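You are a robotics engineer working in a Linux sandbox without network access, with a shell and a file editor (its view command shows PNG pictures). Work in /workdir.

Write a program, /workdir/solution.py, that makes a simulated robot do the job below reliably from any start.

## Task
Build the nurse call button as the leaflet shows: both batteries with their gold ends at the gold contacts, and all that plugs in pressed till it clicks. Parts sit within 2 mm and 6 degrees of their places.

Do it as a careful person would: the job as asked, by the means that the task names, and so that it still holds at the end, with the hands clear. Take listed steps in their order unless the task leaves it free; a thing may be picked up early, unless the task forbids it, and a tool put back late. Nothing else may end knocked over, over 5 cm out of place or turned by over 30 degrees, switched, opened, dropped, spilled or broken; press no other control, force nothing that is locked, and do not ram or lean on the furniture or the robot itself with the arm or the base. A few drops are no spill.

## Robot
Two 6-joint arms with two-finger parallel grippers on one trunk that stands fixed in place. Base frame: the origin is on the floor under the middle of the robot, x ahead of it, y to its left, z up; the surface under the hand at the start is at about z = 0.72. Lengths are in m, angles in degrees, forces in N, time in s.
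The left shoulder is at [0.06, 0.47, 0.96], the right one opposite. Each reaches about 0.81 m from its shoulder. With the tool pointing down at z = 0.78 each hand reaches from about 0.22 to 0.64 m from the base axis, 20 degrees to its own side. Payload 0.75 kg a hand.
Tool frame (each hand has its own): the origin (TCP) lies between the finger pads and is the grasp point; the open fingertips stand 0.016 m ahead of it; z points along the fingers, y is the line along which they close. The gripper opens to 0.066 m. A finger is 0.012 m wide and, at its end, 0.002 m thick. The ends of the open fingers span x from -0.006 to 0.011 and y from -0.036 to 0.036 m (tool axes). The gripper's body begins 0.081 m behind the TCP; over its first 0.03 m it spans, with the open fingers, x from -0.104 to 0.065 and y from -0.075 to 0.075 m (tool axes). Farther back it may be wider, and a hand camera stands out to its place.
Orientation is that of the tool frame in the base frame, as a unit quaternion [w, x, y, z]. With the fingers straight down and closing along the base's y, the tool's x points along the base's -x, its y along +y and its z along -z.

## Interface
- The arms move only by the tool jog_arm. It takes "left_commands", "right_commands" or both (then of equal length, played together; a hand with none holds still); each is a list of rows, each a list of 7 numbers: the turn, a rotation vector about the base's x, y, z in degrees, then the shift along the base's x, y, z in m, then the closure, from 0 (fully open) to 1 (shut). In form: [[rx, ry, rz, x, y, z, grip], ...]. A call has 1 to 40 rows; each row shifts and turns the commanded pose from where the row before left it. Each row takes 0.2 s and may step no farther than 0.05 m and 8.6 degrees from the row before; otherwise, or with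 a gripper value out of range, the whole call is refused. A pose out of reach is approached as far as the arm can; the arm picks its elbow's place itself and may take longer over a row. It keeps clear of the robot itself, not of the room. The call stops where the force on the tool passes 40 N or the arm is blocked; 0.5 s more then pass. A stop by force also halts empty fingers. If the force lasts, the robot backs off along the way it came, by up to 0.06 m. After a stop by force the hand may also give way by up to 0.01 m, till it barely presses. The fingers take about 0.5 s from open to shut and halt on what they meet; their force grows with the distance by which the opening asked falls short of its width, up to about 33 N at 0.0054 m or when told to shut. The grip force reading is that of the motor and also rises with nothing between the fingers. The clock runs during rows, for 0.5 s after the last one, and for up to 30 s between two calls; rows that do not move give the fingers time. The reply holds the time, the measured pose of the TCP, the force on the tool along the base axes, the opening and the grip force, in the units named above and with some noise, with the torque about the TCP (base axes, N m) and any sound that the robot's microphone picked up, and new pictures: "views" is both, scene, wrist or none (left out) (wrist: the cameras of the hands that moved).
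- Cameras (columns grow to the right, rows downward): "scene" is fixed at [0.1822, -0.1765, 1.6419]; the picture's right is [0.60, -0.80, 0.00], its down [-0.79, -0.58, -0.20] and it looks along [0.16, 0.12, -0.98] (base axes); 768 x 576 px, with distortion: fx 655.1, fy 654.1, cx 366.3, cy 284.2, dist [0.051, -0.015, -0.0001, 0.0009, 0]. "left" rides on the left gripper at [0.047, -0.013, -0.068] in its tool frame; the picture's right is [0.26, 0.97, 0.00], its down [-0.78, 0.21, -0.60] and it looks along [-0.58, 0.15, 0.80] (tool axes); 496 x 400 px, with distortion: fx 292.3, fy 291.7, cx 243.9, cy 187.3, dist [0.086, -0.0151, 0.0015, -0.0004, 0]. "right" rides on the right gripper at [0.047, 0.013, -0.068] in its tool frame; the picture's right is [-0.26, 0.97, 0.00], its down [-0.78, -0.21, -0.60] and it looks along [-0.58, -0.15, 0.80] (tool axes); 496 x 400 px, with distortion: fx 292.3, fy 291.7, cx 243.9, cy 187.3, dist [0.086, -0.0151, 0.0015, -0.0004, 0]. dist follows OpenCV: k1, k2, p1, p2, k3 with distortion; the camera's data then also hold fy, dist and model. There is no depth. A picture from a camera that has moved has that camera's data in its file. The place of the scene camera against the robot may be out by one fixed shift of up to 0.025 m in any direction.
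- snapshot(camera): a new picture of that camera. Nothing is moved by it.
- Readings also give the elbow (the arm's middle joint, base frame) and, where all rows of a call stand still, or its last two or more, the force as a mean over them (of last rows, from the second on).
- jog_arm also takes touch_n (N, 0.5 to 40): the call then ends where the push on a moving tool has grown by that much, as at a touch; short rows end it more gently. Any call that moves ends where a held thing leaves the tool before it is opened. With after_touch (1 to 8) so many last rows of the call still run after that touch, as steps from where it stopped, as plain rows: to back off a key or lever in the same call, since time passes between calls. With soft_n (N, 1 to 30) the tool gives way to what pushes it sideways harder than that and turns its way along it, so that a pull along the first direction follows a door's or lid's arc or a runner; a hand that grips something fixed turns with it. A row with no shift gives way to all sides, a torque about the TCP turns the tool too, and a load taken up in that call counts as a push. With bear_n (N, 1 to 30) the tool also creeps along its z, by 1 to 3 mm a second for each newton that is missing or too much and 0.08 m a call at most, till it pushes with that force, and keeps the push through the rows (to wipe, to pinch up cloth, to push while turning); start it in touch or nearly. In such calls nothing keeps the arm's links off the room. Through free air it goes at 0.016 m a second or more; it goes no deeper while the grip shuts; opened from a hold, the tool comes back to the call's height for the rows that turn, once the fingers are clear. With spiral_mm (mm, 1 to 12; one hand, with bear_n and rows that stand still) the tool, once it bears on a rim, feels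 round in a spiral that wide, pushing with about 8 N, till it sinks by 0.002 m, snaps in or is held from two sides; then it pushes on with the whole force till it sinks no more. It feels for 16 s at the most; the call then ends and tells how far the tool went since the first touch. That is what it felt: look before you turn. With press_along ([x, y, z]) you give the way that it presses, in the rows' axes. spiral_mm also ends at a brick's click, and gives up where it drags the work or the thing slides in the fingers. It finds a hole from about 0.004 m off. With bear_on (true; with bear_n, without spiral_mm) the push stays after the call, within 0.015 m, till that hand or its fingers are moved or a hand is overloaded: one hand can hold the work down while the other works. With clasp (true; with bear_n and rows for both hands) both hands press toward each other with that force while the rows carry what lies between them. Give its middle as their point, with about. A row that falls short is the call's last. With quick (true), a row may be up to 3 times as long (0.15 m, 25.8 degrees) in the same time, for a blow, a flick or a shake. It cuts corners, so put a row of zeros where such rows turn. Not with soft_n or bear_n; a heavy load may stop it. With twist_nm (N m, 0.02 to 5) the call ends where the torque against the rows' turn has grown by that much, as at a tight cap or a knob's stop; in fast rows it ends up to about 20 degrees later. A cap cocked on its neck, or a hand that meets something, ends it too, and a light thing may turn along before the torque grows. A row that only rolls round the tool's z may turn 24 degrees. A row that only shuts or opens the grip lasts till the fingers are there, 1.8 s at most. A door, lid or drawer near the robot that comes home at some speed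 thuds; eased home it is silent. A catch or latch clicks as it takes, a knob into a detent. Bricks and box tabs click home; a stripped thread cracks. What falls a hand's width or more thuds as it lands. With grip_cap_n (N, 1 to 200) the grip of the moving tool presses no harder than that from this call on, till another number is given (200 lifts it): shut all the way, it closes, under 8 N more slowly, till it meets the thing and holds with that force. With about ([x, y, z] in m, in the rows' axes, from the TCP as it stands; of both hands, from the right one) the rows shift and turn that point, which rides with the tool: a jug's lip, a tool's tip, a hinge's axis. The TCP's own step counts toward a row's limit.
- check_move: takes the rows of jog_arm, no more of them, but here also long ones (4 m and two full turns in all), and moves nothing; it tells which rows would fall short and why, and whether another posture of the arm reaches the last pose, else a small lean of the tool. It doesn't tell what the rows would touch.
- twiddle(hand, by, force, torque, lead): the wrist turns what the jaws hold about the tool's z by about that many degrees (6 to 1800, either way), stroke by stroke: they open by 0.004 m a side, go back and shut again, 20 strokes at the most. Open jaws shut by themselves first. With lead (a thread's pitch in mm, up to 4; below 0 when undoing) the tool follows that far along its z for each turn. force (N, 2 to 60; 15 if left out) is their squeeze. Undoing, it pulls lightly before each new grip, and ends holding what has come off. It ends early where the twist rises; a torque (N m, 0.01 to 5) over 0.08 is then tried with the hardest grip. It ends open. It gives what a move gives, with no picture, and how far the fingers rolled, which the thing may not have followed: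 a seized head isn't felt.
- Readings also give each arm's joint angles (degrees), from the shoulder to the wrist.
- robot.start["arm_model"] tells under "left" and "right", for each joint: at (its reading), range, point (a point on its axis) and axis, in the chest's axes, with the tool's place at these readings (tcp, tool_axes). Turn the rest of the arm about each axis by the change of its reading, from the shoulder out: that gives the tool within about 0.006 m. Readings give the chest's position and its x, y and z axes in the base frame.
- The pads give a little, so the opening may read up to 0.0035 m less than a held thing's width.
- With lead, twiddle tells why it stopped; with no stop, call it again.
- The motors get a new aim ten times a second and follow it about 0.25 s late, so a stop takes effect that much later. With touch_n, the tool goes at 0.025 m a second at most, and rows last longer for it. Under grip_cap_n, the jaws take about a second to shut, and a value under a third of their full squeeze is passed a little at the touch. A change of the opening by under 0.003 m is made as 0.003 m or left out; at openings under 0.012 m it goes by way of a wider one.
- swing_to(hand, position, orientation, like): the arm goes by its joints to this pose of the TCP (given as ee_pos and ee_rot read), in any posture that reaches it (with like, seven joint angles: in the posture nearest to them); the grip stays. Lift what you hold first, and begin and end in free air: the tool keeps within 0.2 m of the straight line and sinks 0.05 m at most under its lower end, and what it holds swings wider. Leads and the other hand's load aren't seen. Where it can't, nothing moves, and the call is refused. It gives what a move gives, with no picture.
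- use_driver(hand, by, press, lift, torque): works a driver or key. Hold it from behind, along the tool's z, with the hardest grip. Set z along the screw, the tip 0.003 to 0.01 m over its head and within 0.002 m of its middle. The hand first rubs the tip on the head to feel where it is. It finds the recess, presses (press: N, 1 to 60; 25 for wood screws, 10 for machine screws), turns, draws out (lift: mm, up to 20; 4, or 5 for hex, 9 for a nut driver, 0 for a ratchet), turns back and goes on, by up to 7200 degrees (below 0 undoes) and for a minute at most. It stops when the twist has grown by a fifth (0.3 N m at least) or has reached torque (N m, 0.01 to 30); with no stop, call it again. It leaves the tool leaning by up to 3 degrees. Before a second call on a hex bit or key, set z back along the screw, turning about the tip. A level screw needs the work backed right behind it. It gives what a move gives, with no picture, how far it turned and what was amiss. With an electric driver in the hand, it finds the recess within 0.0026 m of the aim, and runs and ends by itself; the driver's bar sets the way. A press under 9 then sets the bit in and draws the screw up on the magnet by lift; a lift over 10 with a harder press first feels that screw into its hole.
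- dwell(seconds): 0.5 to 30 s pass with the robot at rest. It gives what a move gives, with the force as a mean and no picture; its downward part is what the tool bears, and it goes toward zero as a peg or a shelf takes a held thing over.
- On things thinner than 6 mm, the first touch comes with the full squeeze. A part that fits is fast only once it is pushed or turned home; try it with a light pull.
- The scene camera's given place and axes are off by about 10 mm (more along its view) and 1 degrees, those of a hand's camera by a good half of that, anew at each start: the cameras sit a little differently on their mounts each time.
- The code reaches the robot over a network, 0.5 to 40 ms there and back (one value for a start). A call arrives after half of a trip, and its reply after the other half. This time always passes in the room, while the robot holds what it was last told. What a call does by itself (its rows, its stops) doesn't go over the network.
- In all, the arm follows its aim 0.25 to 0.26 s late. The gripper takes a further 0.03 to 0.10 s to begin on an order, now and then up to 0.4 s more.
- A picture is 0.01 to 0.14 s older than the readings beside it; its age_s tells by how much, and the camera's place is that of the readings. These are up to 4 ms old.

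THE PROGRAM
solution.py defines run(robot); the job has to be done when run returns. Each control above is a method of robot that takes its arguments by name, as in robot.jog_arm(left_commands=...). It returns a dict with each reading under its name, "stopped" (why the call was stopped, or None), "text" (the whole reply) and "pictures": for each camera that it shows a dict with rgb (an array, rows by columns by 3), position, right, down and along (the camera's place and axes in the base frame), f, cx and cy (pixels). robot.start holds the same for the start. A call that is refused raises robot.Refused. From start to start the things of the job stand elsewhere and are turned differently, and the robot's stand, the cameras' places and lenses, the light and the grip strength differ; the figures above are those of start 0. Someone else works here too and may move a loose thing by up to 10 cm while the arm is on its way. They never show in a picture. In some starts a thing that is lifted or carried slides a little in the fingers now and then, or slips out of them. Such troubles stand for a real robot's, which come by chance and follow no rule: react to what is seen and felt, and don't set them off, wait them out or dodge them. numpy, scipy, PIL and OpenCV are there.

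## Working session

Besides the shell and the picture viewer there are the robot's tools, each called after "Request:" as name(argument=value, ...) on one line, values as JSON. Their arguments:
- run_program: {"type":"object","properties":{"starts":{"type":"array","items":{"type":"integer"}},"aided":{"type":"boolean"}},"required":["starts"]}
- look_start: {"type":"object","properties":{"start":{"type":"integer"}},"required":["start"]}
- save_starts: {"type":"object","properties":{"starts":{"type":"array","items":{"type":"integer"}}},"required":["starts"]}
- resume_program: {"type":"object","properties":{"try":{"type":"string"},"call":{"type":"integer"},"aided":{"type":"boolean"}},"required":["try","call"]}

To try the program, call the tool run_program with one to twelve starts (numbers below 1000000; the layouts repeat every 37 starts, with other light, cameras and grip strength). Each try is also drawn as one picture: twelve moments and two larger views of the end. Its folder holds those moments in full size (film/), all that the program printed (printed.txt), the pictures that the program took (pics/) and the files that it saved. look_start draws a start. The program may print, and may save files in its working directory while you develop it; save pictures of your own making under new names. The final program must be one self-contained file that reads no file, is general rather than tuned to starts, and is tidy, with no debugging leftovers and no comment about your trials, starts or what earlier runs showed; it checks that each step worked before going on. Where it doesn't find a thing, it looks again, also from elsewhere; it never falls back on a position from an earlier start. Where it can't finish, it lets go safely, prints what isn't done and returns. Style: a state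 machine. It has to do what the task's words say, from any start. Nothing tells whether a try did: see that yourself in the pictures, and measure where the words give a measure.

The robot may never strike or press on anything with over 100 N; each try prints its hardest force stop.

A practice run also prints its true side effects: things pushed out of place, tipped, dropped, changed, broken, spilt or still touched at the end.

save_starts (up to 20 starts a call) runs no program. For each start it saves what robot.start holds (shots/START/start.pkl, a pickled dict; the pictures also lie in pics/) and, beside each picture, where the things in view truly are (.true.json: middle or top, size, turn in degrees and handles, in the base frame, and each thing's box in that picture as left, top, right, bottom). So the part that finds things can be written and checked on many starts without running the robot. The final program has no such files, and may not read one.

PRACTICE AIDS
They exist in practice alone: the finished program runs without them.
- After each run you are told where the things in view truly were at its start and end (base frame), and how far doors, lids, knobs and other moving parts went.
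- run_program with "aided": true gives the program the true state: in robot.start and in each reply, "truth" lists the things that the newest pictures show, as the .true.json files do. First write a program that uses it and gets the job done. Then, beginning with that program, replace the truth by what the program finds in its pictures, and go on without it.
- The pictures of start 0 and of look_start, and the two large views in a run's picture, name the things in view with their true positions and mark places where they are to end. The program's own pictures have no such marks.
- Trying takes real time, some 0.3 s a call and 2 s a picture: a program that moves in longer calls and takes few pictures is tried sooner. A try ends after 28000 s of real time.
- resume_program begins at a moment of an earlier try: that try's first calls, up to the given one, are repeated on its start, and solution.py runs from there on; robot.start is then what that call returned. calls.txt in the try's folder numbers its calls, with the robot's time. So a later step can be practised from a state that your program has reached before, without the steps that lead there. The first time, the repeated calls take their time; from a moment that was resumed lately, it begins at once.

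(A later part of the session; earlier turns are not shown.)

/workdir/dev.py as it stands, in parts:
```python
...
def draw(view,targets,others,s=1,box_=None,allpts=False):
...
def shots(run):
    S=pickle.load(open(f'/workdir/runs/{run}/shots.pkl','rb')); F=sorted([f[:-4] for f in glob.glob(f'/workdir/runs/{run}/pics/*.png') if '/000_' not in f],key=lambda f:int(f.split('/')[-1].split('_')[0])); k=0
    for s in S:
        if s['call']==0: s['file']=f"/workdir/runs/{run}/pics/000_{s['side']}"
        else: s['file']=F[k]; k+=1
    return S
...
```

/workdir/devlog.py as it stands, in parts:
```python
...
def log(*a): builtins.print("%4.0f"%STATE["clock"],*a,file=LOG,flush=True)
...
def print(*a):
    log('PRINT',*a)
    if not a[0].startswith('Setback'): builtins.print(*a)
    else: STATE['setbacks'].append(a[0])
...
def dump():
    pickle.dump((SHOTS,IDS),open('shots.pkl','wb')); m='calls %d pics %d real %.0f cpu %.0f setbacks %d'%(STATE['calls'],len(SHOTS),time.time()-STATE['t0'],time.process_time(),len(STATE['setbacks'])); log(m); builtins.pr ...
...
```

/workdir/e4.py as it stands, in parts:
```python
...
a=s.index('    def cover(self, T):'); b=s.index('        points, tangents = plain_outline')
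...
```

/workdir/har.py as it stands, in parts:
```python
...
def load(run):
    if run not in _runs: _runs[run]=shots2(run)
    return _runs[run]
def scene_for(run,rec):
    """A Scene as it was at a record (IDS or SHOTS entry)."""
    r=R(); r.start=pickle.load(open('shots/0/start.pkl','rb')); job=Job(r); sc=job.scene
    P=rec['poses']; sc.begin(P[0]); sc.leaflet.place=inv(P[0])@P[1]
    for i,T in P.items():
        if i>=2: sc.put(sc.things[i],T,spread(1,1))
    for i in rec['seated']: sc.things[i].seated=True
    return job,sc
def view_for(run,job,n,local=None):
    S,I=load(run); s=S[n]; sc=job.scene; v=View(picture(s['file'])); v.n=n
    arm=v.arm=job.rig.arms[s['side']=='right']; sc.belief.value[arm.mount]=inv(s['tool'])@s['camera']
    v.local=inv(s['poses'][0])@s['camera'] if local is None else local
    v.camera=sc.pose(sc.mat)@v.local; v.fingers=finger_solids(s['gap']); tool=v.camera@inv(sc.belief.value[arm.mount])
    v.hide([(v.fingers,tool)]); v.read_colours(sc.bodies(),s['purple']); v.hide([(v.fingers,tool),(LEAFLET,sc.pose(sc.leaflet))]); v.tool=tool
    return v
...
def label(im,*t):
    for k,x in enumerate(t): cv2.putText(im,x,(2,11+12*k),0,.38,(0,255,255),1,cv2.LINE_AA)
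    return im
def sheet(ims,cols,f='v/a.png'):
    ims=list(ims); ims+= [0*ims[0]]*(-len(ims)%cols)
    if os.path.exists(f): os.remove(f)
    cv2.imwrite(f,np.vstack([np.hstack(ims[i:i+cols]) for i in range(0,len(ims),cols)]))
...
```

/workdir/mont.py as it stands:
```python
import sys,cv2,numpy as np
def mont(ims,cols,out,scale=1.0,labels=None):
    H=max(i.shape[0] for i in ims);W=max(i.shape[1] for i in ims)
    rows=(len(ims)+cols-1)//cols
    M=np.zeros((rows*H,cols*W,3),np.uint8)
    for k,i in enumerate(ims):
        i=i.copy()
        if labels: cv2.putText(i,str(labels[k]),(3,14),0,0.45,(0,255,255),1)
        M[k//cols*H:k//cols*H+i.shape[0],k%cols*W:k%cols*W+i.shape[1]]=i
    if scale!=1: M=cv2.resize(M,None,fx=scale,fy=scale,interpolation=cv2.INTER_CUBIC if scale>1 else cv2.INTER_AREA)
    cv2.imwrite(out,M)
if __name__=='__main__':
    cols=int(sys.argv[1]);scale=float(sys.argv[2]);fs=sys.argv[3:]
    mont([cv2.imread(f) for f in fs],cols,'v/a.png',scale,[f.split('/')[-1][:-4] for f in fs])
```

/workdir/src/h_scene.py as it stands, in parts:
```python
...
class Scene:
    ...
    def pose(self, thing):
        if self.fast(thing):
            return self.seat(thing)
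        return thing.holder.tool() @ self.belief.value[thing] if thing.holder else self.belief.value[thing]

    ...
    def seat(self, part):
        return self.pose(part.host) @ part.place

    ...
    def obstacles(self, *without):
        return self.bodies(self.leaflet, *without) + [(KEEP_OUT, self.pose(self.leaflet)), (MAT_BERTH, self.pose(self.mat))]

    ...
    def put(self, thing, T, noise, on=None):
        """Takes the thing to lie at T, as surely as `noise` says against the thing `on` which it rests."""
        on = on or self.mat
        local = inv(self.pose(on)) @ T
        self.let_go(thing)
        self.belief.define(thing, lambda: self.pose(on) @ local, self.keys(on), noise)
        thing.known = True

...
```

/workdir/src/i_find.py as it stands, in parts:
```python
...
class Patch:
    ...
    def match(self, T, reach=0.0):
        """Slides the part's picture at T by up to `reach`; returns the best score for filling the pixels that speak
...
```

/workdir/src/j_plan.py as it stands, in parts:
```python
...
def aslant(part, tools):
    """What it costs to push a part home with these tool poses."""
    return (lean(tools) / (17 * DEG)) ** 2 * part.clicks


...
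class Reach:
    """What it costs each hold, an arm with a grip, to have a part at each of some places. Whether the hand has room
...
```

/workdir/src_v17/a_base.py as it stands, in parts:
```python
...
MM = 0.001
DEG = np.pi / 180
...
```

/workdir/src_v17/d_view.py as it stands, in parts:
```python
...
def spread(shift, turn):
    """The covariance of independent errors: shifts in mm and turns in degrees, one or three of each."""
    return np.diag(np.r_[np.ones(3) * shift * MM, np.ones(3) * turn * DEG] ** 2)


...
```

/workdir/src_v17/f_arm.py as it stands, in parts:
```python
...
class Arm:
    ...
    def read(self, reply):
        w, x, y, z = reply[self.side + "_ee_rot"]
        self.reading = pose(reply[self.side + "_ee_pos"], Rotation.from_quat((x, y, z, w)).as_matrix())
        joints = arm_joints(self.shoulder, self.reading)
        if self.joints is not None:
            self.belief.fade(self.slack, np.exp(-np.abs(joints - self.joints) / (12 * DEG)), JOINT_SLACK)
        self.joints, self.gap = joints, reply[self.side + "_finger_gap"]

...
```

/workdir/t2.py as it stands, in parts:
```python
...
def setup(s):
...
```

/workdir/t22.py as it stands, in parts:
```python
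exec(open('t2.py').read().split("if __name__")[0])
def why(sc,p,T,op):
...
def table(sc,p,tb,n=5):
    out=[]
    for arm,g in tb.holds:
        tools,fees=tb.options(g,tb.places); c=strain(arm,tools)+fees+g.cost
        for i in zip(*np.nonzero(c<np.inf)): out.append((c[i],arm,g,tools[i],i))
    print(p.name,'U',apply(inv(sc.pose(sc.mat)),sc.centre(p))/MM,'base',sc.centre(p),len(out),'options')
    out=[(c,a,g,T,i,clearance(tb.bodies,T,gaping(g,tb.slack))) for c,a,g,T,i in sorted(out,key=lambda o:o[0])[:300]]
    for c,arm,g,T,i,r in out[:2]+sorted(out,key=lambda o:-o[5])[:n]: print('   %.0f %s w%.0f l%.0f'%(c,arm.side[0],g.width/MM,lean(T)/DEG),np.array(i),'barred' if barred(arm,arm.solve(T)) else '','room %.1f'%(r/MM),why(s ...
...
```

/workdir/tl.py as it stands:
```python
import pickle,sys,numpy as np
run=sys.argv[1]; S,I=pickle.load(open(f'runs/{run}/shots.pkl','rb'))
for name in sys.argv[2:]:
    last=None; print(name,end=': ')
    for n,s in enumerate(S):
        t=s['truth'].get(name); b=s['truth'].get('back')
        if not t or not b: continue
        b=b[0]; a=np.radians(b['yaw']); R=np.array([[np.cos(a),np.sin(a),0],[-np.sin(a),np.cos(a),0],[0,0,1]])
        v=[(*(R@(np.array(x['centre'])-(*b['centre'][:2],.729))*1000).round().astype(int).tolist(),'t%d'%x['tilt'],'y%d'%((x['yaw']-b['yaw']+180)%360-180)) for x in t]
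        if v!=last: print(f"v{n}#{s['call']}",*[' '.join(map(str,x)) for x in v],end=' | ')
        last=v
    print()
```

```bash
cd /workdir && python tl.py 029_start1 radio "circuit board" cover| cut -c1-700; grep -E "id[0-9]+ radio.*merit (0\.[4-9]|1)|decide radio|deliver radio" runs/029_start1/log.txt | cut -c1-190 | head -24;  grep -E " plan [lrh]" runs/029_start1/log.txt | tr '\n' '|' | cut -c1-1200; sed -n '/ set_down circ/,/ examine circ/p' runs/029_start1/log.txt | cut -c1-170 | grep -v "work board" | head -40
```

```text
radio: v2#8 -25 -192 2 t39 y-180 | v19#65 -25 -192 2 t38 y-180 | v27#98 -26 -192 2 t38 y-180 | v38#139 -25 -192 2 t38 y-180 | v51#202 -26 -192 2 t38 y-180 | v67#246 -27 -194 33 t38 y-180 | v68#248 107 -67 22 t0 y-150 | v69#256 106 -69 6 t0 y-149 | 
circuit board: v2#8 -185 35 12 t0 y0 | v13#40 -186 36 39 t0 y-1 | v14#43 -84 -109 31 t31 y22 | v15#48 -81 -107 40 t14 y20 | v16#51 -141 -105 13 t10 y-28 | v17#56 -142 -104 26 t9 y-25 | v18#59 -85 -107 29 t31 y46 | v19#65 -95 -88 4 t0 y61 | v24#81 -93 -89 34 t0 y61 | v25#83 -26 1 50 t1 y0 | v26#85 -28 -1 25 t1 y0 | v27#98 -29 0 14 t0 y0 | v28#102 -29 -1 14 t0 y0 | v38#139 -28 0 14 t0 y0 | v51#202 -29 0 14 t0 y0 | 
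cover: v2#8 0 -120 13 t0 y0 | v15#48 4 -118 13 t0 y0 | v19#65 17 -106 13 t0 y2 | v24#81 19 -108 13 t0 y3 | v27#98 18 -108 13 t0 y3 | v38#139 19 -108 13 t0 y3 | v51#202 18 -108 13 t0 y3 | v69#256 13 -114 13 t0 y1 | 
  28     id16 radio [3] merit 0.51 odd 0.00 sure 1 U[ -76.7 -141.1    6. ] tilt 0 yaw -179 | err [-51.7  50.9   4. ] tilt 39 yaw -180 1.5s
  28     id17 radio [3] merit 0.50 odd 0.00 sure 1 U[-73.  -95.9   6. ] tilt 0 yaw 91 | err [-48.   96.1   4. ] tilt 39 yaw -180 1.5s
  89     id43 radio [6] merit 0.57 odd 0.00 sure 1 U[  76.2 -140.9    5.9] tilt 0 yaw 179 | err [101.2  51.1   3.9] tilt 39 yaw -180 1.7s
  89     id44 radio [6] merit 0.59 odd 0.00 sure 1 U[ 76.4 -99.5   6. ] tilt 0 yaw 180 | err [101.4  92.5   4. ] tilt 39 yaw -180 1.6s
  89     id45 radio [6] merit 0.60 odd 0.30 sure 0 U[ 28.8 -96.4  16.5] tilt 66 yaw 90 | err [53.8 95.6 14.5] tilt 39 yaw -180 1.5s
 115     id55 radio [7] merit 0.47 odd 0.00 sure 1 U[  78.9 -105.2    6. ] tilt 1 yaw 89 | err [103.9  86.8   4. ] tilt 39 yaw -180 1.3s
 115     id56 radio [7] merit 0.52 odd 0.25 sure 0 U[ 30.3 -97.7  27.3] tilt 63 yaw 11 | err [55.3 94.3 25.3] tilt 39 yaw -180 1.1s
 115     id57 radio [7] merit 0.49 odd 0.25 sure 0 U[ 32.2 -99.4  23.2] tilt 42 yaw 87 | err [57.2 92.6 21.2] tilt 39 yaw -180 1.1s
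 162     id74 radio [8] merit 0.55 odd 0.25 sure 0 U[-64.1 -95.9   6.6] tilt 28 yaw 90 | err [-39.1  96.1   4.6] tilt 39 yaw -180 1.0s
 285     id87 radio [19] merit 0.62 odd 0.00 sure 1 U[ 116.  -131.8    6.2] tilt 0 yaw -178 | err [141.   60.2   4.2] tilt 38 yaw -180 1.1s
 285     id89 radio [19] merit 0.45 odd 0.25 sure 0 U[103.3 -90.6  12.7] tilt 30 yaw -171 | err [128.3 101.4  10.7] tilt 38 yaw -180 1.0s
 371     id112 radio [30] merit 0.60 odd 0.00 sure 1 U[  99.6 -107.8    5.4] tilt 1 yaw 178 | err [125.6  84.2   3.4] tilt 38 yaw -180 1.2s
 554     id134 radio [54] merit 0.45 odd 0.00 sure 1 U[  93.2 -119.2    5.7] tilt 0 yaw -178 | err [119.2  72.8   3.7] tilt 38 yaw -180 1.0s
 554     id135 radio [54] merit 0.77 odd 0.25 sure 0 U[60.3  8.2 21.8] tilt 38 yaw 123 | err [ 86.3 200.2  19.8] tilt 38 yaw -180 1.1s
 563     id140 radio [55] merit 0.60 odd 0.00 sure 0 U[ 175.2 -184.9   16.1] tilt 7 yaw 90 | err [201.2   7.1  14.1] tilt 38 yaw -180 0.8s
 571     id143 radio [56] merit 0.47 odd 0.25 sure 0 U[ 48.5 -12.6  24. ] tilt 57 yaw 91 | err [ 74.5 179.4  22. ] tilt 38 yaw -180 0.9s
 590     id152 radio [59] merit 0.82 odd 0.25 sure 0 U[ -25.6 -189.7    3.8] tilt 53 yaw 1 | err [0.4 2.3 1.8] tilt 38 yaw -180 1.0s
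 612     id162 radio [60] merit 0.61 odd 0.00 sure 1 U[ -31.5 -142.2    5.6] tilt 0 yaw 91 | err [-5.5 49.8  3.6] tilt 38 yaw -180 0.7s
 627     id165 radio [61] merit 0.58 odd 0.25 sure 0 U[  80.9 -128.    18.4] tilt 37 yaw 92 | err [106.9  64.   16.4] tilt 38 yaw -180 1.0s
 627     id166 radio [61] merit 0.60 odd 0.25 sure 0 U[ 77.6 -82.1   8.1] tilt 37 yaw 12 | err [103.6 109.9   6.1] tilt 38 yaw -180 1.0s
 627     id167 radio [61] merit 1.01 odd 0.25 sure 0 U[ -24.7 -191.3    3.3] tilt 41 yaw -1 | err [1.3 0.7 1.3] tilt 38 yaw -180 1.1s
 638     id172 radio [62] merit 0.98 odd 0.25 sure 0 U[ -25.3 -192.     1.5] tilt 37 yaw -0 | err [ 0.7  0.  -0.5] tilt 38 yaw -180 1.1s
 656     id173 radio [62, 63, 64] merit 1.17 odd 0.25 sure 0 U[ -24.6 -192.2    2.6] tilt 38 yaw -0 | err [ 1.4 -0.2  0.6] tilt 38 yaw -180 3.6s
 656 - decide radio left #232 cpu 250 U[ -24.7 -192.2    2.6] tilt 39 yaw 0 | err [ 1.3 -0.2  0.6] tilt 38 yaw -180 [190.9 -15.3  39.4   0.1] 
 162    plan lw7:18>18 rw7:9>9 cost 9.8 3.6s| 204    plan held>18 rw7:9>9 cost 5.6 2.6s| 224    plan held>8 rw7:9>9 cost 6.0 1.7s| 243    plan held>23 rw7:9>9 cost 5.8 1.7s| 285    plan rw12:9>9 cost 8.1 3.7s| 314    plan held>9 cost 0.9 0.4s| 371    plan rw16:8>9 cost 1.8 1.8s| 397    plan held>9 cost 0.5 0.2s| 435 - plan lamp left #144 cpu 183   | 435    plan lw13:9>9 rw13:9>9 cost 4.9 1.2s| 463    plan held>3 rw13:9>9 cost 4.3 0.3s| 479 - plan lamp left #169 cpu 192   | 479    plan rw13:8>9 cost 2.1 0.4s| 510    plan held>8 cost 2.0 0.2s| 656 - plan radio left #232 cpu 250   | 656    plan rw12:12>27 rw20:0>1 cost 7.1 1.7s| 684    plan held>27 rw12:0>1 cost 4.6 1.2s|
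 204 - set_down circuit board left #40 cpu 125   [1.3 0.1 1.5] [-0.1  0.3  0.7]
 219    v14 circuit board BAD 32/214 s1.9 [ 0.3 -0.7  0.1] [-0.   0.  -0.1]
 219    v14 circuit board BAD 74/225 s8.9 [-1.6 -0.6  9. ] [-11.6 -20.   -5.4]
 223    settle [ -0.7  -0.4 -16.8] -> [ -3.    2.8 -17.1] [0.5 1.2 0.3] 3
 223 PRINT Setback: the circuit board cannot be brought down there.
 223 - recover circuit board left #46 cpu 126   [1.3 0.1 1.5] [-0.1  0.3  0.7]
 224 - deliver circuit board left #47 cpu 126 U[ -82.6 -106.    37.8] tilt 1 yaw 30 | err [-1.6  1.  -2.2] tilt 14 yaw 20  [1.3 0.1 1.5] [-0.1  0.3  0.7]
 224    v15 circuit board ok 197/241 s8.0 [-1.  -1.7  2.5] [-9.9 -8.3 -8.8]
 224    plan held>8 rw7:9>9 cost 6.0 1.7s
 224 - set_down circuit board left #48 cpu 128   [1.7 0.5 1.5] [-7.1 12.4  7.5]
 238    v16 circuit board BAD 97/233 s7.2 [ 1.1  1.1 -3.6] [0.5 0.1 1.5]
 238    v16 circuit board ok 198/231 s4.2 [ 0.7  1.  -2.8] [ 9.8 -1.6  2. ]
 242    settle [-0.8 -1.1 -7.7] -> [-1.6 -0.1 -6.4] [ 0.7  0.5 -0.3] 3
 242 PRINT Setback: the circuit board cannot be brought down there.
 242 - recover circuit board left #54 cpu 129   [1.3 0.3 2.6] [-4.3  2.7  6.4]
 243 - deliver circuit board left #55 cpu 129 U[-141.7 -105.3   26.6] tilt 0 yaw -30 | err [ 0.3 -1.3  0.6] tilt 9 yaw -25  [1.3 0.3 2.6] [-4.3  2.7  6.4]
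 243    v17 circuit board BAD 37/223 s6.3 [ 1.3  0.7 -3. ] [ 0.6 -0.1  0.5]
 243    v17 circuit board ok 200/219 s5.0 [ 1.2  1.  -0.8] [ 7.5 -3.1  4.6]
 243    plan held>23 rw7:9>9 cost 5.8 1.7s
 243 - set_down circuit board left #56 cpu 131   [0.8 0.  1.8] [ 0.4 -4.7  3.2]
 257    v18 circuit board BAD 40/221 s5.6 [ 0.2 -1.4  1.6] [-0.2 -0.7 -0.7]
 257    v18 circuit board BAD 83/216 s4.5 [ 0.6 -0.   8.6] [ -3.6 -10.   -2.1]
 259    #60 stopped in row 2 (left hand): the held thing left the tool; the commanded pose is now the measured one None []
 259 PRINT Setback: the part slipped out of the left hand.
 259 - recover circuit board left #60 cpu 132   
 261 == next_part circuit board left #61 cpu 132   
 261 - examine circuit board left #61 cpu 132   
```

```bash
cd /workdir && grep -E "id[0-9]+ cover" runs/029_start1/log.txt | cut -c1-150 | head -12; sed -n '/^ *7[01][0-9] - examine radio/,/search radio/p' runs/029_start1/log.txt | grep "radio" | cut -c1-170 | head; grep -c "id.* cover" runs/029_start1/log.txt; cat t31.py; cat har.py
```

```text
  28     id11 cover [3] merit 0.84 odd 0.00 sure 1 U[   1.6 -120.6   12.9] tilt 1 yaw -0 | err [ 1.6 -0.6 -0.1] tilt 0 yaw 0 1.3s
  47     id18 cover [4] merit 0.57 odd 0.00 sure 1 U[ -23.5 -120.7   12.9] tilt 1 yaw -180 | err [-23.5  -0.7  -0.1] tilt 0 yaw 0 1.3s
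  89     id39 cover [6] merit 0.82 odd 0.00 sure 1 U[  -4.5 -120.6   13. ] tilt 0 yaw -0 | err [-4.5 -0.6 -0. ] tilt 0 yaw 0 1.4s
 115     id51 cover [7] merit 0.35 odd 0.00 sure 1 U[   1.9 -115.9   13.1] tilt 0 yaw 168 | err [1.9 4.1 0.1] tilt 0 yaw 0 1.0s
 285     id79 cover [19] merit 0.86 odd 0.00 sure 0 U[ -16.1 -109.    11.2] tilt 2 yaw -178 | err [-33.1  -3.   -1.8] tilt 0 yaw 2 0.9s
 627     id168 cover [61] merit 1.03 odd 0.00 sure 1 U[  18.2 -107.8   12.5] tilt 0 yaw 3 | err [ 0.2  0.2 -0.5] tilt 0 yaw 3 0.8s
 745     id197 cover [74] merit 0.24 odd 0.00 sure 1 U[  28.9 -113.2   12.5] tilt 0 yaw 1 | err [15.9  0.8 -0.5] tilt 0 yaw 1 1.0s
 790     id210 cover [77] merit 0.66 odd 0.00 sure 1 U[  12.7 -114.    12.9] tilt 0 yaw 1 | err [-0.3  0.  -0.1] tilt 0 yaw 1 0.9s
 801     id212 cover [78] merit 1.43 odd 0.00 sure 1 U[  14.1 -113.2   12.8] tilt 1 yaw 1 | err [ 1.1  0.8 -0.2] tilt 0 yaw 1 1.1s
 827     id224 cover [80] merit 1.28 odd 0.00 sure 1 U[  12.  -115.5   12. ] tilt 1 yaw 1 | err [-1.  -1.5 -1. ] tilt 0 yaw 1 0.8s
1010     id300 cover [98] merit 1.20 odd 0.00 sure 1 U[  13.1 -113.1   13.3] tilt 0 yaw 1 | err [0.1 0.9 0.3] tilt 0 yaw 1 1.1s
1060     id325 cover [105] merit 1.44 odd 0.00 sure 1 U[  13.9 -113.2   12.6] tilt 0 yaw 1 | err [ 0.9  0.8 -0.4] tilt 0 yaw 1 1.1s
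 700 - examine radio right #254 cpu 254   
 703     id177 radio [69] merit 0.66 odd 0.00 sure 1 U[ 91.5 -91.5   5.7] tilt 0 yaw 90 | err [-14.5 -22.5  -0.3] tilt 0 yaw -149 1.1s
 718     id178 radio [69, 70, 71] merit 0.52 odd 0.00 sure 1 U[ 87.9 -87.1  16.7] tilt 1 yaw 91 | err [-18.1 -18.1  10.7] tilt 0 yaw -149 3.6s
 718     id181 radio [69] none 0.0s
 718     id182 radio [69] none 0.0s
 718     id183 radio [69] merit 0.56 odd 0.00 sure 1 U[ 95.5 -95.5   5.7] tilt 0 yaw -179 | err [-10.5 -26.5  -0.3] tilt 0 yaw -149 1.1s
 718 PRINT Setback: the radio is not where it was.
 718 - recover radio right #260 cpu 263   
 726 == next_part radio right #261 cpu 263   
 726 - search radio right #261 cpu 263   
13
from har import *
# re-run identify on given records: run id id ...
run=sys.argv[1]; S,I=load(run); ims=[]
for k in map(int,sys.argv[2:]):
    r=I[k]; job,sc=scene_for(run,r); p=sc.things[r['part']]; V=[view_for(run,job,*v) for v in r['views']]; g=identify(sc,p,V,r['spot']); tp=true_place(r,sc,p.name)[0]
    print(k,len(V),'%.2f'%g.merit,'err',(apply(g.pose,p.centre)-tp[0])/MM,'tilt %.0f/%.0f'%(tilt(g.pose)/DEG,tp[1]),' '.join('%.2f/t%d'%(c.merit,tilt(c.pose)/DEG) for c in sorted(g.chosen,key=lambda c:-c.merit)[:6]))
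    for v,T in zip(V,g.poses): ims.append(label(crop(v,apply(g.pose,p.centre),p.radius*1.2+.012,220,((p.solids,T),sc.bodies(p))),f'id{k} {g.merit:.2f}'))
sheet(ims,7)
from dev import *
from cal4 import shots2
class R: pass
_jobs={}
_runs={}
def load(run):
    if run not in _runs: _runs[run]=shots2(run)
    return _runs[run]
def scene_for(run,rec):
    """A Scene as it was at a record (IDS or SHOTS entry)."""
    r=R(); r.start=pickle.load(open('shots/0/start.pkl','rb')); job=Job(r); sc=job.scene
    P=rec['poses']; sc.begin(P[0]); sc.leaflet.place=inv(P[0])@P[1]
    for i,T in P.items():
        if i>=2: sc.put(sc.things[i],T,spread(1,1))
    for i in rec['seated']: sc.things[i].seated=True
    return job,sc
def view_for(run,job,n,local=None):
    S,I=load(run); s=S[n]; sc=job.scene; v=View(picture(s['file'])); v.n=n
    arm=v.arm=job.rig.arms[s['side']=='right']; sc.belief.value[arm.mount]=inv(s['tool'])@s['camera']
    v.local=inv(s['poses'][0])@s['camera'] if local is None else local
    v.camera=sc.pose(sc.mat)@v.local; v.fingers=finger_solids(s['gap']); tool=v.camera@inv(sc.belief.value[arm.mount])
    v.hide([(v.fingers,tool)]); v.read_colours(sc.bodies(),s['purple']); v.hide([(v.fingers,tool),(LEAFLET,sc.pose(sc.leaflet))]); v.tool=tool
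    return v
def true_place(rec,sc,name):
    b=rec['truth']['back'][0]; U=pose((*b['centre'][:2],.729),rot_z(b['yaw']*DEG))
    return [(apply(sc.pose(sc.back)@inv(U),t['centre']),t['tilt'],t['yaw']-b['yaw']) for t in rec['truth'].get(name,[])]
def crop(v,c,r,size=150,draw_=None):
    px=v.project(c); w=max(int(r*v.focal[0]/norm(c-v.camera[:3,3])),8); s=size/(2*w)
    M=np.array([[s,0,size/2-s*px[0]],[0,s,size/2-s*px[1]]]); im=cv2.warpAffine(v.rgb[...,::-1],M,(size,size),flags=cv2.INTER_CUBIC)
    im=(255*(im/np.percentile(v.rgb,99.5)).clip(0,1)**.7).astype(np.uint8).copy()
    if draw_:
        e=Edges(v,[draw_[0]],draw_[1],3)
        if len(e.points):
            o,g=e.search(v,2)
            for p,ok in zip(e.pixels,(abs(o)<1.2)&(g>.15)): q=M@np.r_[p,1]; cv2.circle(im,(int(q[0]*16),int(q[1]*16)),12,(0,255,0) if ok else (0,0,255),-1,cv2.LINE_AA,4)
    return im
def label(im,*t):
    for k,x in enumerate(t): cv2.putText(im,x,(2,11+12*k),0,.38,(0,255,255),1,cv2.LINE_AA)
    return im
def sheet(ims,cols,f='v/a.png'):
    ims=list(ims); ims+= [0*ims[0]]*(-len(ims)%cols)
    if os.path.exists(f): os.remove(f)
    cv2.imwrite(f,np.vstack([np.hstack(ims[i:i+cols]) for i in range(0,len(ims),cols)]))
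RUNS=sorted(r for r in os.listdir('runs') if r>='012')
```

```bash
cd /workdir && cat > t33.py <<'E'
from har import *
# whole views with all believed things drawn: run n n n
run=sys.argv[1]; S,I=load(run); ims=[]
for n in map(int,sys.argv[2:]):
    job,sc=scene_for(run,S[n]); v=view_for(run,job,n)
    ims.append(label(draw(v,[(t.solids,sc.pose(t)) for t in sc.things[2:] if t.known],[],1,None,allpts=3),f'v{n}'))
sheet(ims,3)
E
python t33.py 029_start1 3 6 19 69 70 71
```

```text
(no output)
```

View /workdir/v/a.png

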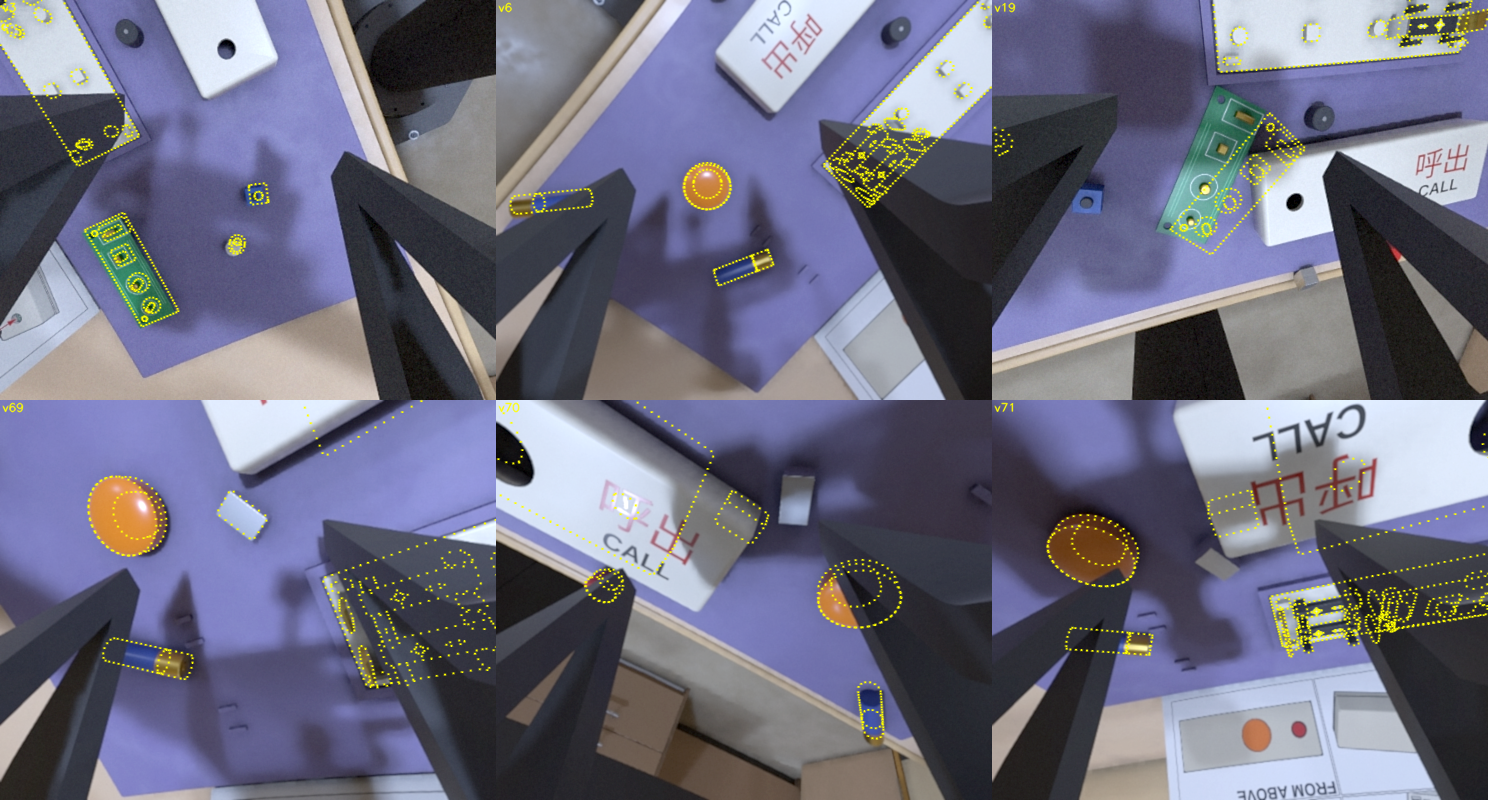

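```bash
cd /workdir && cat > t34.py <<'E'
exec(open('t22.py').read().split("if __name__")[0])
s=int(sys.argv[1]); job=setup(s); sc=job.scene; luck=functools.partial(job.random.exponential,0)
for p in sc.parts:
    if p.name in sys.argv[2:]:
        holds=[(a,g) for a in sc.rig.arms for g in p.grips]
        for R in (np.eye(3),):
            tb=Reach(p,sc.obstacles(p),holds,sc.seat(p)[None],3*MM,fee=lambda t:aslant(p,t)); table(sc,p,tb,10)
    sc.put(p,sc.seat(p),spread(1,1)); p.seated=True
E
python t34.py 7 radio switch; sed -n '/ 566 - decide radio/,/ 592 /p' runs/029_start7/log.txt | grep -E "push|settle" | cut -c1-120; sed -n '/ 526 - deliver radio/,/ 566 /p' runs/029_start7/log.txt | grep -E "push|settle" | cut -c1-120
```

```text
 574    settle [ 3.2  0.1 -8.2] -> [0.5 0.5 0.8] [ 0.  -0.  -0.1] 5
 574      push 5 [2.  2.4 8.8] [ 1.3 -0.7  0.4] F [-6.9 -4.1  9.1] gap 8.8
 576      push 10 [-4.  -1.5  5.3] [-1.   1.5 -0.8] F [-6.4 -5.8  9.5] gap 9.0
 577      push 15 [-3.5 -0.8  5. ] [-0.2  0.5 -0.1] F [ 2.5  2.6 13.4] gap 9.0
 578      push 19 [-3.9 -1.   4.3] [ 0.1  0.8 -0.8] F [-3.5 -4.9 18.4] gap 9.5
 580      push 23 [-3.9 -0.9  4.2] [ 0.1  0.8 -0.8] F [-3.7 -3.9 22. ] gap 9.5
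 581      push 26 [-3.7 -0.4  3.9] [ 0.1  0.5 -0.2] F [ 3.2  3.6 24.1] gap 9.5
 582      push 29 [-4.6 -0.8  3.3] [-0.1  0.8 -0.4] F [-7.  -7.2 26.3] gap 9.7
 584      push 32 [-4.6 -0.8  3.3] [-0.   1.  -0.4] F [-8.9 -9.8 30.6] gap 9.7
 586      push None [-5.2 -0.6  3.9] [ 0.1  1.1 -0.6] F [2.4 2.6 2.3] gap 9.5
 543    settle [ 0.9  1.1 -1.1] -> [1.  0.5 1. ] [-0.5  0.5 -0. ] 8
 544      push 4 [-0.8 -0.4  2.4] [ 0.3 -0.3 -0. ] F [-10.6  -5.8   5.3] gap 19.1
 546      push 8 [-0.9 -1.2  1. ] [-0.9 -1.   0.6] F [-1.3 -1.1  6.7] gap 19.1
 547      push 12 [-1.2 -1.9 -0.2] [-1.6 -1.8  1.2] F [ 4.9  5.1 10.1] gap 19.1
 548      push 16 [-1.3 -2.3 -1. ] [-2.1 -2.2  1.7] F [-0.9  1.5 13.4] gap 19.1
 550      push 19 [-1.2 -3.3 -2. ] [-2.8 -2.8  2. ] F [-1.4  1.4 17.1] gap 19.1
 552      push None [-1.2 -3.  -1.9] [-3.2 -3.4  2.6] F [7.4 5.6 1.3] gap 19.1Traceback (most recent call last):
  File "/workdir/t34.py", line 1, in <module>
    exec(open('t22.py').read().split("if __name__")[0])
    ~~~~^^^^^^^^^^^^^^^^^^^^^^^^^^^^^^^^^^^^^^^^^^^^^^^
  File "<string>", line 1
    exec(open('t2.py').read().split("
                                    ^
SyntaxError: unterminated string literal (detected at line 1)
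```

```bash
cd /workdir && sed -i '1s/.*/exec(open("t22.py").read().split("\\nif __name__")[0])/' t34.py && python t34.py 7 radio switch
```

```text
radio U [-238. -199.   -3.] base [0.36 0.25 0.73] 0 options
switch U [-154.  -55.    7.] base [0.51 0.17 0.74] 10 options
   10 l w14 l36 [0 3 0]  room -1.4 -1.4 radio [-4.0, 18.0, 2.0] [-50.  66.  45.  36.  50. 111.]
   10 l w14 l45 [0 3 0]  room -11.4 -11.4 cover [-90.0, -25.0, -86.0] [-52.  65.  53.  53.  44.  95.]
   18 l w14 l36 [0 1 0]  room -0.2 -0.2 radio [11.0, -18.0, 2.0] [-50.  67.  43.  35.  51. -68.]
   12 l w14 l36 [0 3 0]  room -1.0 -1.0 radio [-6.0, 18.0, 2.0] [-50.  66.  45.  36.  50. 111.]
   15 l w14 l36 [0 1 0]  room -1.4 -1.4 radio [11.0, -18.0, 2.0] [-50.  67.  43.  35.  51. -68.]
   21 l w14 l45 [0 1 0]  room -1.4 -1.4 radio [11.0, -18.0, 2.0] [-52.  64.  52.  52.  45. -84.]
   10 l w14 l36 [0 3 0]  room -1.4 -1.4 radio [-4.0, 18.0, 2.0] [-50.  66.  45.  36.  50. 111.]
   18 l w14 l45 [0 1 0]  room -2.8 -2.8 cover [66.0, -26.0, -64.0] [-52.  65.  52.  52.  45. -84.]
   13 l w14 l45 [0 3 0]  room -10.2 -10.2 cover [-103.0, -25.0, -86.0] [-52.  64.  53.  53.  45.  95.]
   10 l w14 l45 [0 3 0]  room -11.4 -11.4 cover [-90.0, -25.0, -86.0] [-52.  65.  53.  53.  44.  95.]
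   25 l w14 l54 [0 1 0]  room -14.5 -14.5 cover [66.0, -26.0, -64.0] [ -53.   65.   57.   69.   44. -101.]
   28 l w14 l54 [0 1 0]  room -14.5 -14.5 cover [66.0, -26.0, -64.0] [ -53.   65.   57.   69.   44. -101.]
```

```bash
cd /workdir && cat > t35.py <<'E'
from dev import *
import re
rows=[]
for f in sorted(glob.glob('runs/0[12]*/log.txt')):
    run=f.split('/')[1]
    if run<(sys.argv[1] if len(sys.argv)>1 else '015') or not os.path.exists(f'runs/{run}/shots.pkl'): continue
    S,I=pickle.load(open(f'runs/{run}/shots.pkl','rb')); cur=None; v=0; st=None
    for l in open(f):
        m=re.match(r'\s*\d+ (-|==) (\w+) (circuit board|\w+) (\w+) #',l)
        if m: st,part=m[2],m[3]; cur=None
        m=re.match(r'\s*\d+\s+v(\d+) ',l)
        if m: v=int(m[1])
        if re.match(r'\s*\d+\s+push',l):
            if cur is None: cur=dict(run=run,st=st,part=part,s=S[v],h=[],snap=False); rows.append(cur)
            cur['h'].append([float(x) for x in re.findall(r'-?\d+\.\d*',l)])
        if 'snap' in l[:30] and cur: cur['snap']=True
pickle.dump(rows,open('t35.pkl','wb'))
from collections import defaultdict
D=defaultdict(list)
for r in rows:
    if r['st'] not in('insert','press') or r['part']=='circuit board' or len(r['h'])<3: continue
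    q=r['s']['joints']; h=np.array(r['h']); rad=np.array([np.cos(q[0]),np.sin(q[0])]); tan=np.array([-rad[1],rad[0]])
    z=r['s']['tool'][:3,2]; lr=np.degrees(np.arcsin(z[:2]@rad)); lt=np.degrees(np.arcsin(z[:2]@tan))
    key=(r['st'],'far' if q[2]<55*DEG else 'mid' if q[2]<75*DEG else 'near','tan' if abs(lt)>12 else '')
    D[key].append((h[0,:2]@rad,h[1,:2]@rad,h[-2,:2]@rad,h[0,:2]@tan*np.sign(lt),h[-2,:2]@tan*np.sign(lt),r['snap']))
for k in sorted(D): a=np.array(D[k]); print(k,len(a),'rad0,rad1,radEnd,tan0,tanEnd,snap',a.mean(0),a.std(0)[:5])
P=defaultdict(list)
for r in rows:
    if r['st'] in('insert','press'): P[r['st'],r['part']].append(r['snap'])
print({k:f'{sum(v)}/{len(v)}' for k,v in sorted(P.items())})
E
python t35.py
```

```text
('insert', 'far', '') 74 rad0,rad1,radEnd,tan0,tanEnd,snap [ 0.32 -0.36 -0.5   0.06 -0.12  0.76] [0.85 1.37 1.41 0.72 0.92]
('insert', 'far', 'tan') 35 rad0,rad1,radEnd,tan0,tanEnd,snap [ 0.17 -0.26 -0.53  0.03 -0.41  0.37] [1.04 1.39 1.68 0.62 0.96]
('insert', 'mid', '') 75 rad0,rad1,radEnd,tan0,tanEnd,snap [ 0.27 -0.09 -0.11 -0.01 -0.25  0.37] [1.21 2.07 2.23 0.64 1.25]
('insert', 'mid', 'tan') 7 rad0,rad1,radEnd,tan0,tanEnd,snap [ 0.67  0.29  0.54 -0.39 -0.92  0.43] [0.82 2.45 2.39 0.47 2.15]
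('insert', 'near', '') 10 rad0,rad1,radEnd,tan0,tanEnd,snap [0.96 0.36 0.22 0.02 0.13 0.8 ] [1.49 0.65 0.65 0.73 0.83]
('press', 'far', '') 15 rad0,rad1,radEnd,tan0,tanEnd,snap [ 1.1  -0.44 -0.41 -0.19 -0.7   0.13] [1.91 2.69 2.1  1.54 1.86]
('press', 'mid', '') 20 rad0,rad1,radEnd,tan0,tanEnd,snap [ 1.79 -1.83 -2.25 -0.12 -1.47  0.2 ] [1.18 2.53 1.87 0.78 1.74]
{('insert', 'battery'): '20/21', ('insert', 'buzzer'): '22/22', ('insert', 'circuit board'): '0/38', ('insert', 'cover'): '8/16', ('insert', 'key'): '10/13', ('insert', 'lamp'): '19/63', ('insert', 'lens'): '7/21', ('insert', 'radio'): '12/35', ('insert', 'switch'): '10/10', ('press', 'cover'): '2/2', ('press', 'lamp'): '1/12', ('press', 'lens'): '3/17', ('press', 'radio'): '0/4'}
```

```bash
cd /workdir && cat > t36.py <<'E'
from dev import *
rows=pickle.load(open('t35.pkl','rb'))
for r in rows:
    if r['part'] in sys.argv[1:] and r['st'] in('insert','press'):
        q=r['s']['joints']; h=np.array(r['h']); rad=np.array([np.cos(q[0]),np.sin(q[0])]); tan=np.array([-rad[1],rad[0]]); z=r['s']['tool'][:3,2]
        t=r['s']['truth'].get(r['part'],[{}])[0]; b=r['s']['truth']['back'][0]
        print(r['run'][:3]+r['run'][9:],r['st'][:3],'*' if r['snap'] else ' ','e%d l%d/%d'%(q[2]/DEG,np.degrees(np.arcsin(z[:2]@rad)),np.degrees(np.arcsin(z[:2]@tan))),'z%d t%d'%(t['centre'][2]*1000-729,t['tilt']) if r['st']=='press' else '',
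          'h',' '.join('%.1f'%x for x in h[:,2]),'| r',' '.join('%.0f'%x for x in h[:,:2]@rad),'| t',' '.join('%.0f'%x for x in h[:,:2]@tan),'| F%.0f'%h[:,8].max())
E
python t36.py lens
```

```text
01620 ins   e50 l0/0  h 0.8 0.7 0.6 0.5 1.0 | r 1 1 1 1 0 | t -1 -0 -0 -0 -0 | F13
01620 ins   e49 l-1/0  h 0.6 0.4 0.3 -0.2 -4.0 | r -0 -0 -0 -0 -1 | t -0 -0 -0 -0 -0 | F12
01620 ins   e48 l-2/0  h 1.9 -0.3 -3.9 -4.3 -4.4 -3.7 | r 2 1 1 1 1 1 | t 1 -1 -0 -1 -1 -1 | F15
01620 pre * e52 l0/0 z36 t0 h 2.1 1.9 1.5 0.5 1.0 | r -0 0 -0 0 0 | t 0 0 -0 -0 -0 | F17
01630 ins   e42 l14/9  h -0.8 -0.8 -1.0 -1.1 1.2 | r 0 -0 -0 -0 -1 | t -1 -1 -1 -1 -1 | F15
01630 ins * e43 l13/8  h -0.1 -4.1 -5.6 -5.7 -6.6 -5.4 | r -0 -2 -2 -2 -2 -1 | t 1 1 1 1 1 1 | F17
01633 ins * e43 l-2/0  h 0.0 -2.2 -2.8 -3.6 -3.6 | r 0 -0 -0 0 1 | t -0 -0 -0 -1 -1 | F14
0166 ins * e44 l1/8  h 0.1 -0.1 -1.1 -6.2 -3.1 | r 1 2 1 0 -0 | t -1 -1 -2 -2 -3 | F13
02911 ins   e61 l19/8  h -0.8 -0.8 -1.1 -1.4 -1.6 -1.5 | r -1 1 1 0 0 -1 | t -1 -1 -1 -1 -1 -2 | F19
02911 pre   e55 l16/4 z40 t178 h 8.2 6.3 6.2 5.9 | r 5 2 2 -0 | t 0 -0 -0 -1 | F16
02911 pre   e55 l17/4 z40 t177 h 6.8 6.3 6.1 5.9 6.1 | r 2 -2 -1 -2 -3 | t 0 -2 -2 -2 -3 | F20
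02911 ins   e59 l18/5  h -0.8 -1.2 -1.6 -1.7 -1.8 -1.2 | r 1 0 0 0 0 -0 | t 2 2 2 2 2 2 | F19
02911 pre   e54 l16/4 z40 t169 h 6.6 3.8 3.1 2.9 2.8 2.7 2.6 2.5 3.3 | r 2 -0 -1 -1 -1 -1 -1 -1 -1 | t 1 -1 -2 -2 -2 -2 -2 -2 -2 | F32
02911 pre   e55 l16/5 z39 t143 h 5.1 2.3 2.0 1.9 1.7 1.4 1.3 1.2 2.3 | r 1 -6 -5 -5 -6 -6 -6 -5 -5 | t -0 -2 -2 -2 -2 -2 -2 -2 -3 | F34
02911 pre   e55 l16/5 z39 t143 h 4.8 4.5 4.1 4.2 4.0 3.7 3.5 3.2 4.3 | r 1 -1 -1 -1 -2 -2 -2 -1 -4 | t -0 -1 -1 -1 -1 -1 -2 -1 -2 | F34
02911 pre   e54 l16/5 z39 t142 h 4.7 3.7 2.5 1.7 1.5 1.0 0.9 0.7 1.7 | r 1 2 -1 -2 -2 -3 -3 -3 -3 | t -4 -4 -5 -5 -5 -5 -5 -5 -6 | F37
02911 ins   e57 l18/5  h 1.2 -1.1 -1.6 -2.2 -2.4 -3.4 | r -1 -6 -5 -5 -5 -5 | t 0 -1 -1 -1 -1 -1 | F18
02911 ins   e63 l21/6  h 0.4 -1.6 -1.7 -1.7 -2.0 -1.9 | r -1 -2 -2 -2 -2 -2 | t 1 1 1 1 0 0 | F16
02911 pre   e55 l17/4 z40 t174 h 7.5 6.6 6.3 6.1 6.7 | r 1 -1 -2 -3 -4 | t 0 -2 -2 -2 -2 | F18
02911 pre   e55 l16/5 z40 t175 h 7.6 6.6 6.2 6.3 7.3 | r 3 -5 -5 -5 -5 | t 0 -1 -1 -1 -1 | F19
02911 ins   e59 l18/12  h -1.1 -2.2 -2.6 -2.7 -2.8 -2.5 | r 1 -1 -1 -0 -0 -0 | t -0 -1 -1 -1 -1 -1 | F19
02911 pre   e55 l17/4 z40 t163 h 7.4 6.0 5.5 5.4 5.2 5.1 5.0 4.8 5.4 | r 3 -4 -3 -4 -4 -4 -4 -3 -3 | t 0 -0 -1 -1 -1 -1 -1 -1 -1 | F32
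02911 pre   e55 l16/5 z40 t164 h 7.3 6.4 6.4 6.2 6.8 | r 2 -2 -3 -4 -4 | t -0 0 0 -1 -0 | F19
02911 ins   e60 l19/6  h -1.1 -2.7 -2.7 -2.7 -2.8 -2.6 | r -1 -1 -1 -1 -1 -1 | t -0 0 -0 -0 -0 -0 | F17
02911 pre   e56 l17/5 z40 t169 h 5.8 5.5 5.3 3.0 2.8 2.8 2.7 2.5 3.7 | r 1 1 0 -2 -1 -2 -2 -2 -3 | t 0 0 0 -2 -3 -3 -3 -3 -3 | F30
02911 pre   e55 l16/5 z39 t145 h 4.5 4.0 3.9 3.7 3.4 3.3 3.1 2.9 3.5 | r 1 1 -0 -1 -1 -1 -1 -1 -1 | t -1 -1 -2 -2 -2 -2 -2 -2 -3 | F27
02911 pre   e55 l17/4 z40 t144 h 5.5 3.0 2.5 2.2 2.0 1.9 1.8 1.7 2.6 | r 2 -3 -2 -2 -2 -2 -3 -3 -3 | t -0 -2 -3 -3 -3 -3 -3 -3 -3 | F32
02911 pre   e55 l17/4 z39 t138 h 5.2 4.9 4.6 4.5 4.3 4.0 3.7 3.5 | r 0 -1 -1 -2 -2 -3 -3 -3 | t -0 -1 -1 -1 -1 -1 -1 -1 | F28
02911 ins   e56 l17/5  h -1.1 -4.2 -4.5 -4.4 -4.6 -3.7 | r -0 -1 -0 -1 -1 -1 | t -1 -1 -1 -1 -1 -1 | F17
02911 pre * e55 l17/4 z36 t0 h 3.0 2.5 1.8 1.1 1.9 | r 0 1 -0 -1 -0 | t -0 0 -0 -0 0 | F17
02912 ins * e51 l7/4  h -1.0 -3.5 -4.1 -5.0 -4.8 | r -1 -4 -4 -5 -5 | t -0 1 1 1 0 | F17
02915 ins   e55 l0/0  h 1.9 1.8 1.6 1.5 1.9 | r -1 -3 -3 -4 -4 | t -1 -1 -1 -1 -1 | F14
02915 ins * e56 l0/1  h 0.6 -1.2 -1.9 -2.4 -2.3 -3.0 | r 0 -1 -0 -0 -0 0 | t -0 -0 -0 -0 -0 -0 | F16
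02926 ins   e52 l9/0  h -0.8 -2.7 -2.9 -3.0 -3.2 -3.0 | r 1 0 -0 -0 -0 0 | t 0 -0 -0 0 0 -0 | F17
02926 pre * e52 l7/4 z36 t0 h 2.4 1.8 1.2 1.0 1.4 | r 2 2 2 2 1 | t 0 1 1 1 1 | F18
02929 ins * e57 l9/3  h -1.3 -3.9 -4.3 -5.1 -5.0 | r -0 -2 -3 -2 -2 | t -1 2 2 2 2 | F15
02933 ins   e53 l0/-1  h 1.5 1.2 1.2 1.1 1.1 | r -0 -1 -1 -1 -1 | t -0 1 1 1 1 | F12
02933 ins * e53 l0/-2  h 1.6 -1.1 -2.0 -2.4 -2.8 -2.9 | r 0 -1 -0 -0 -0 0 | t -0 0 -0 -0 -0 -0 | F17
```

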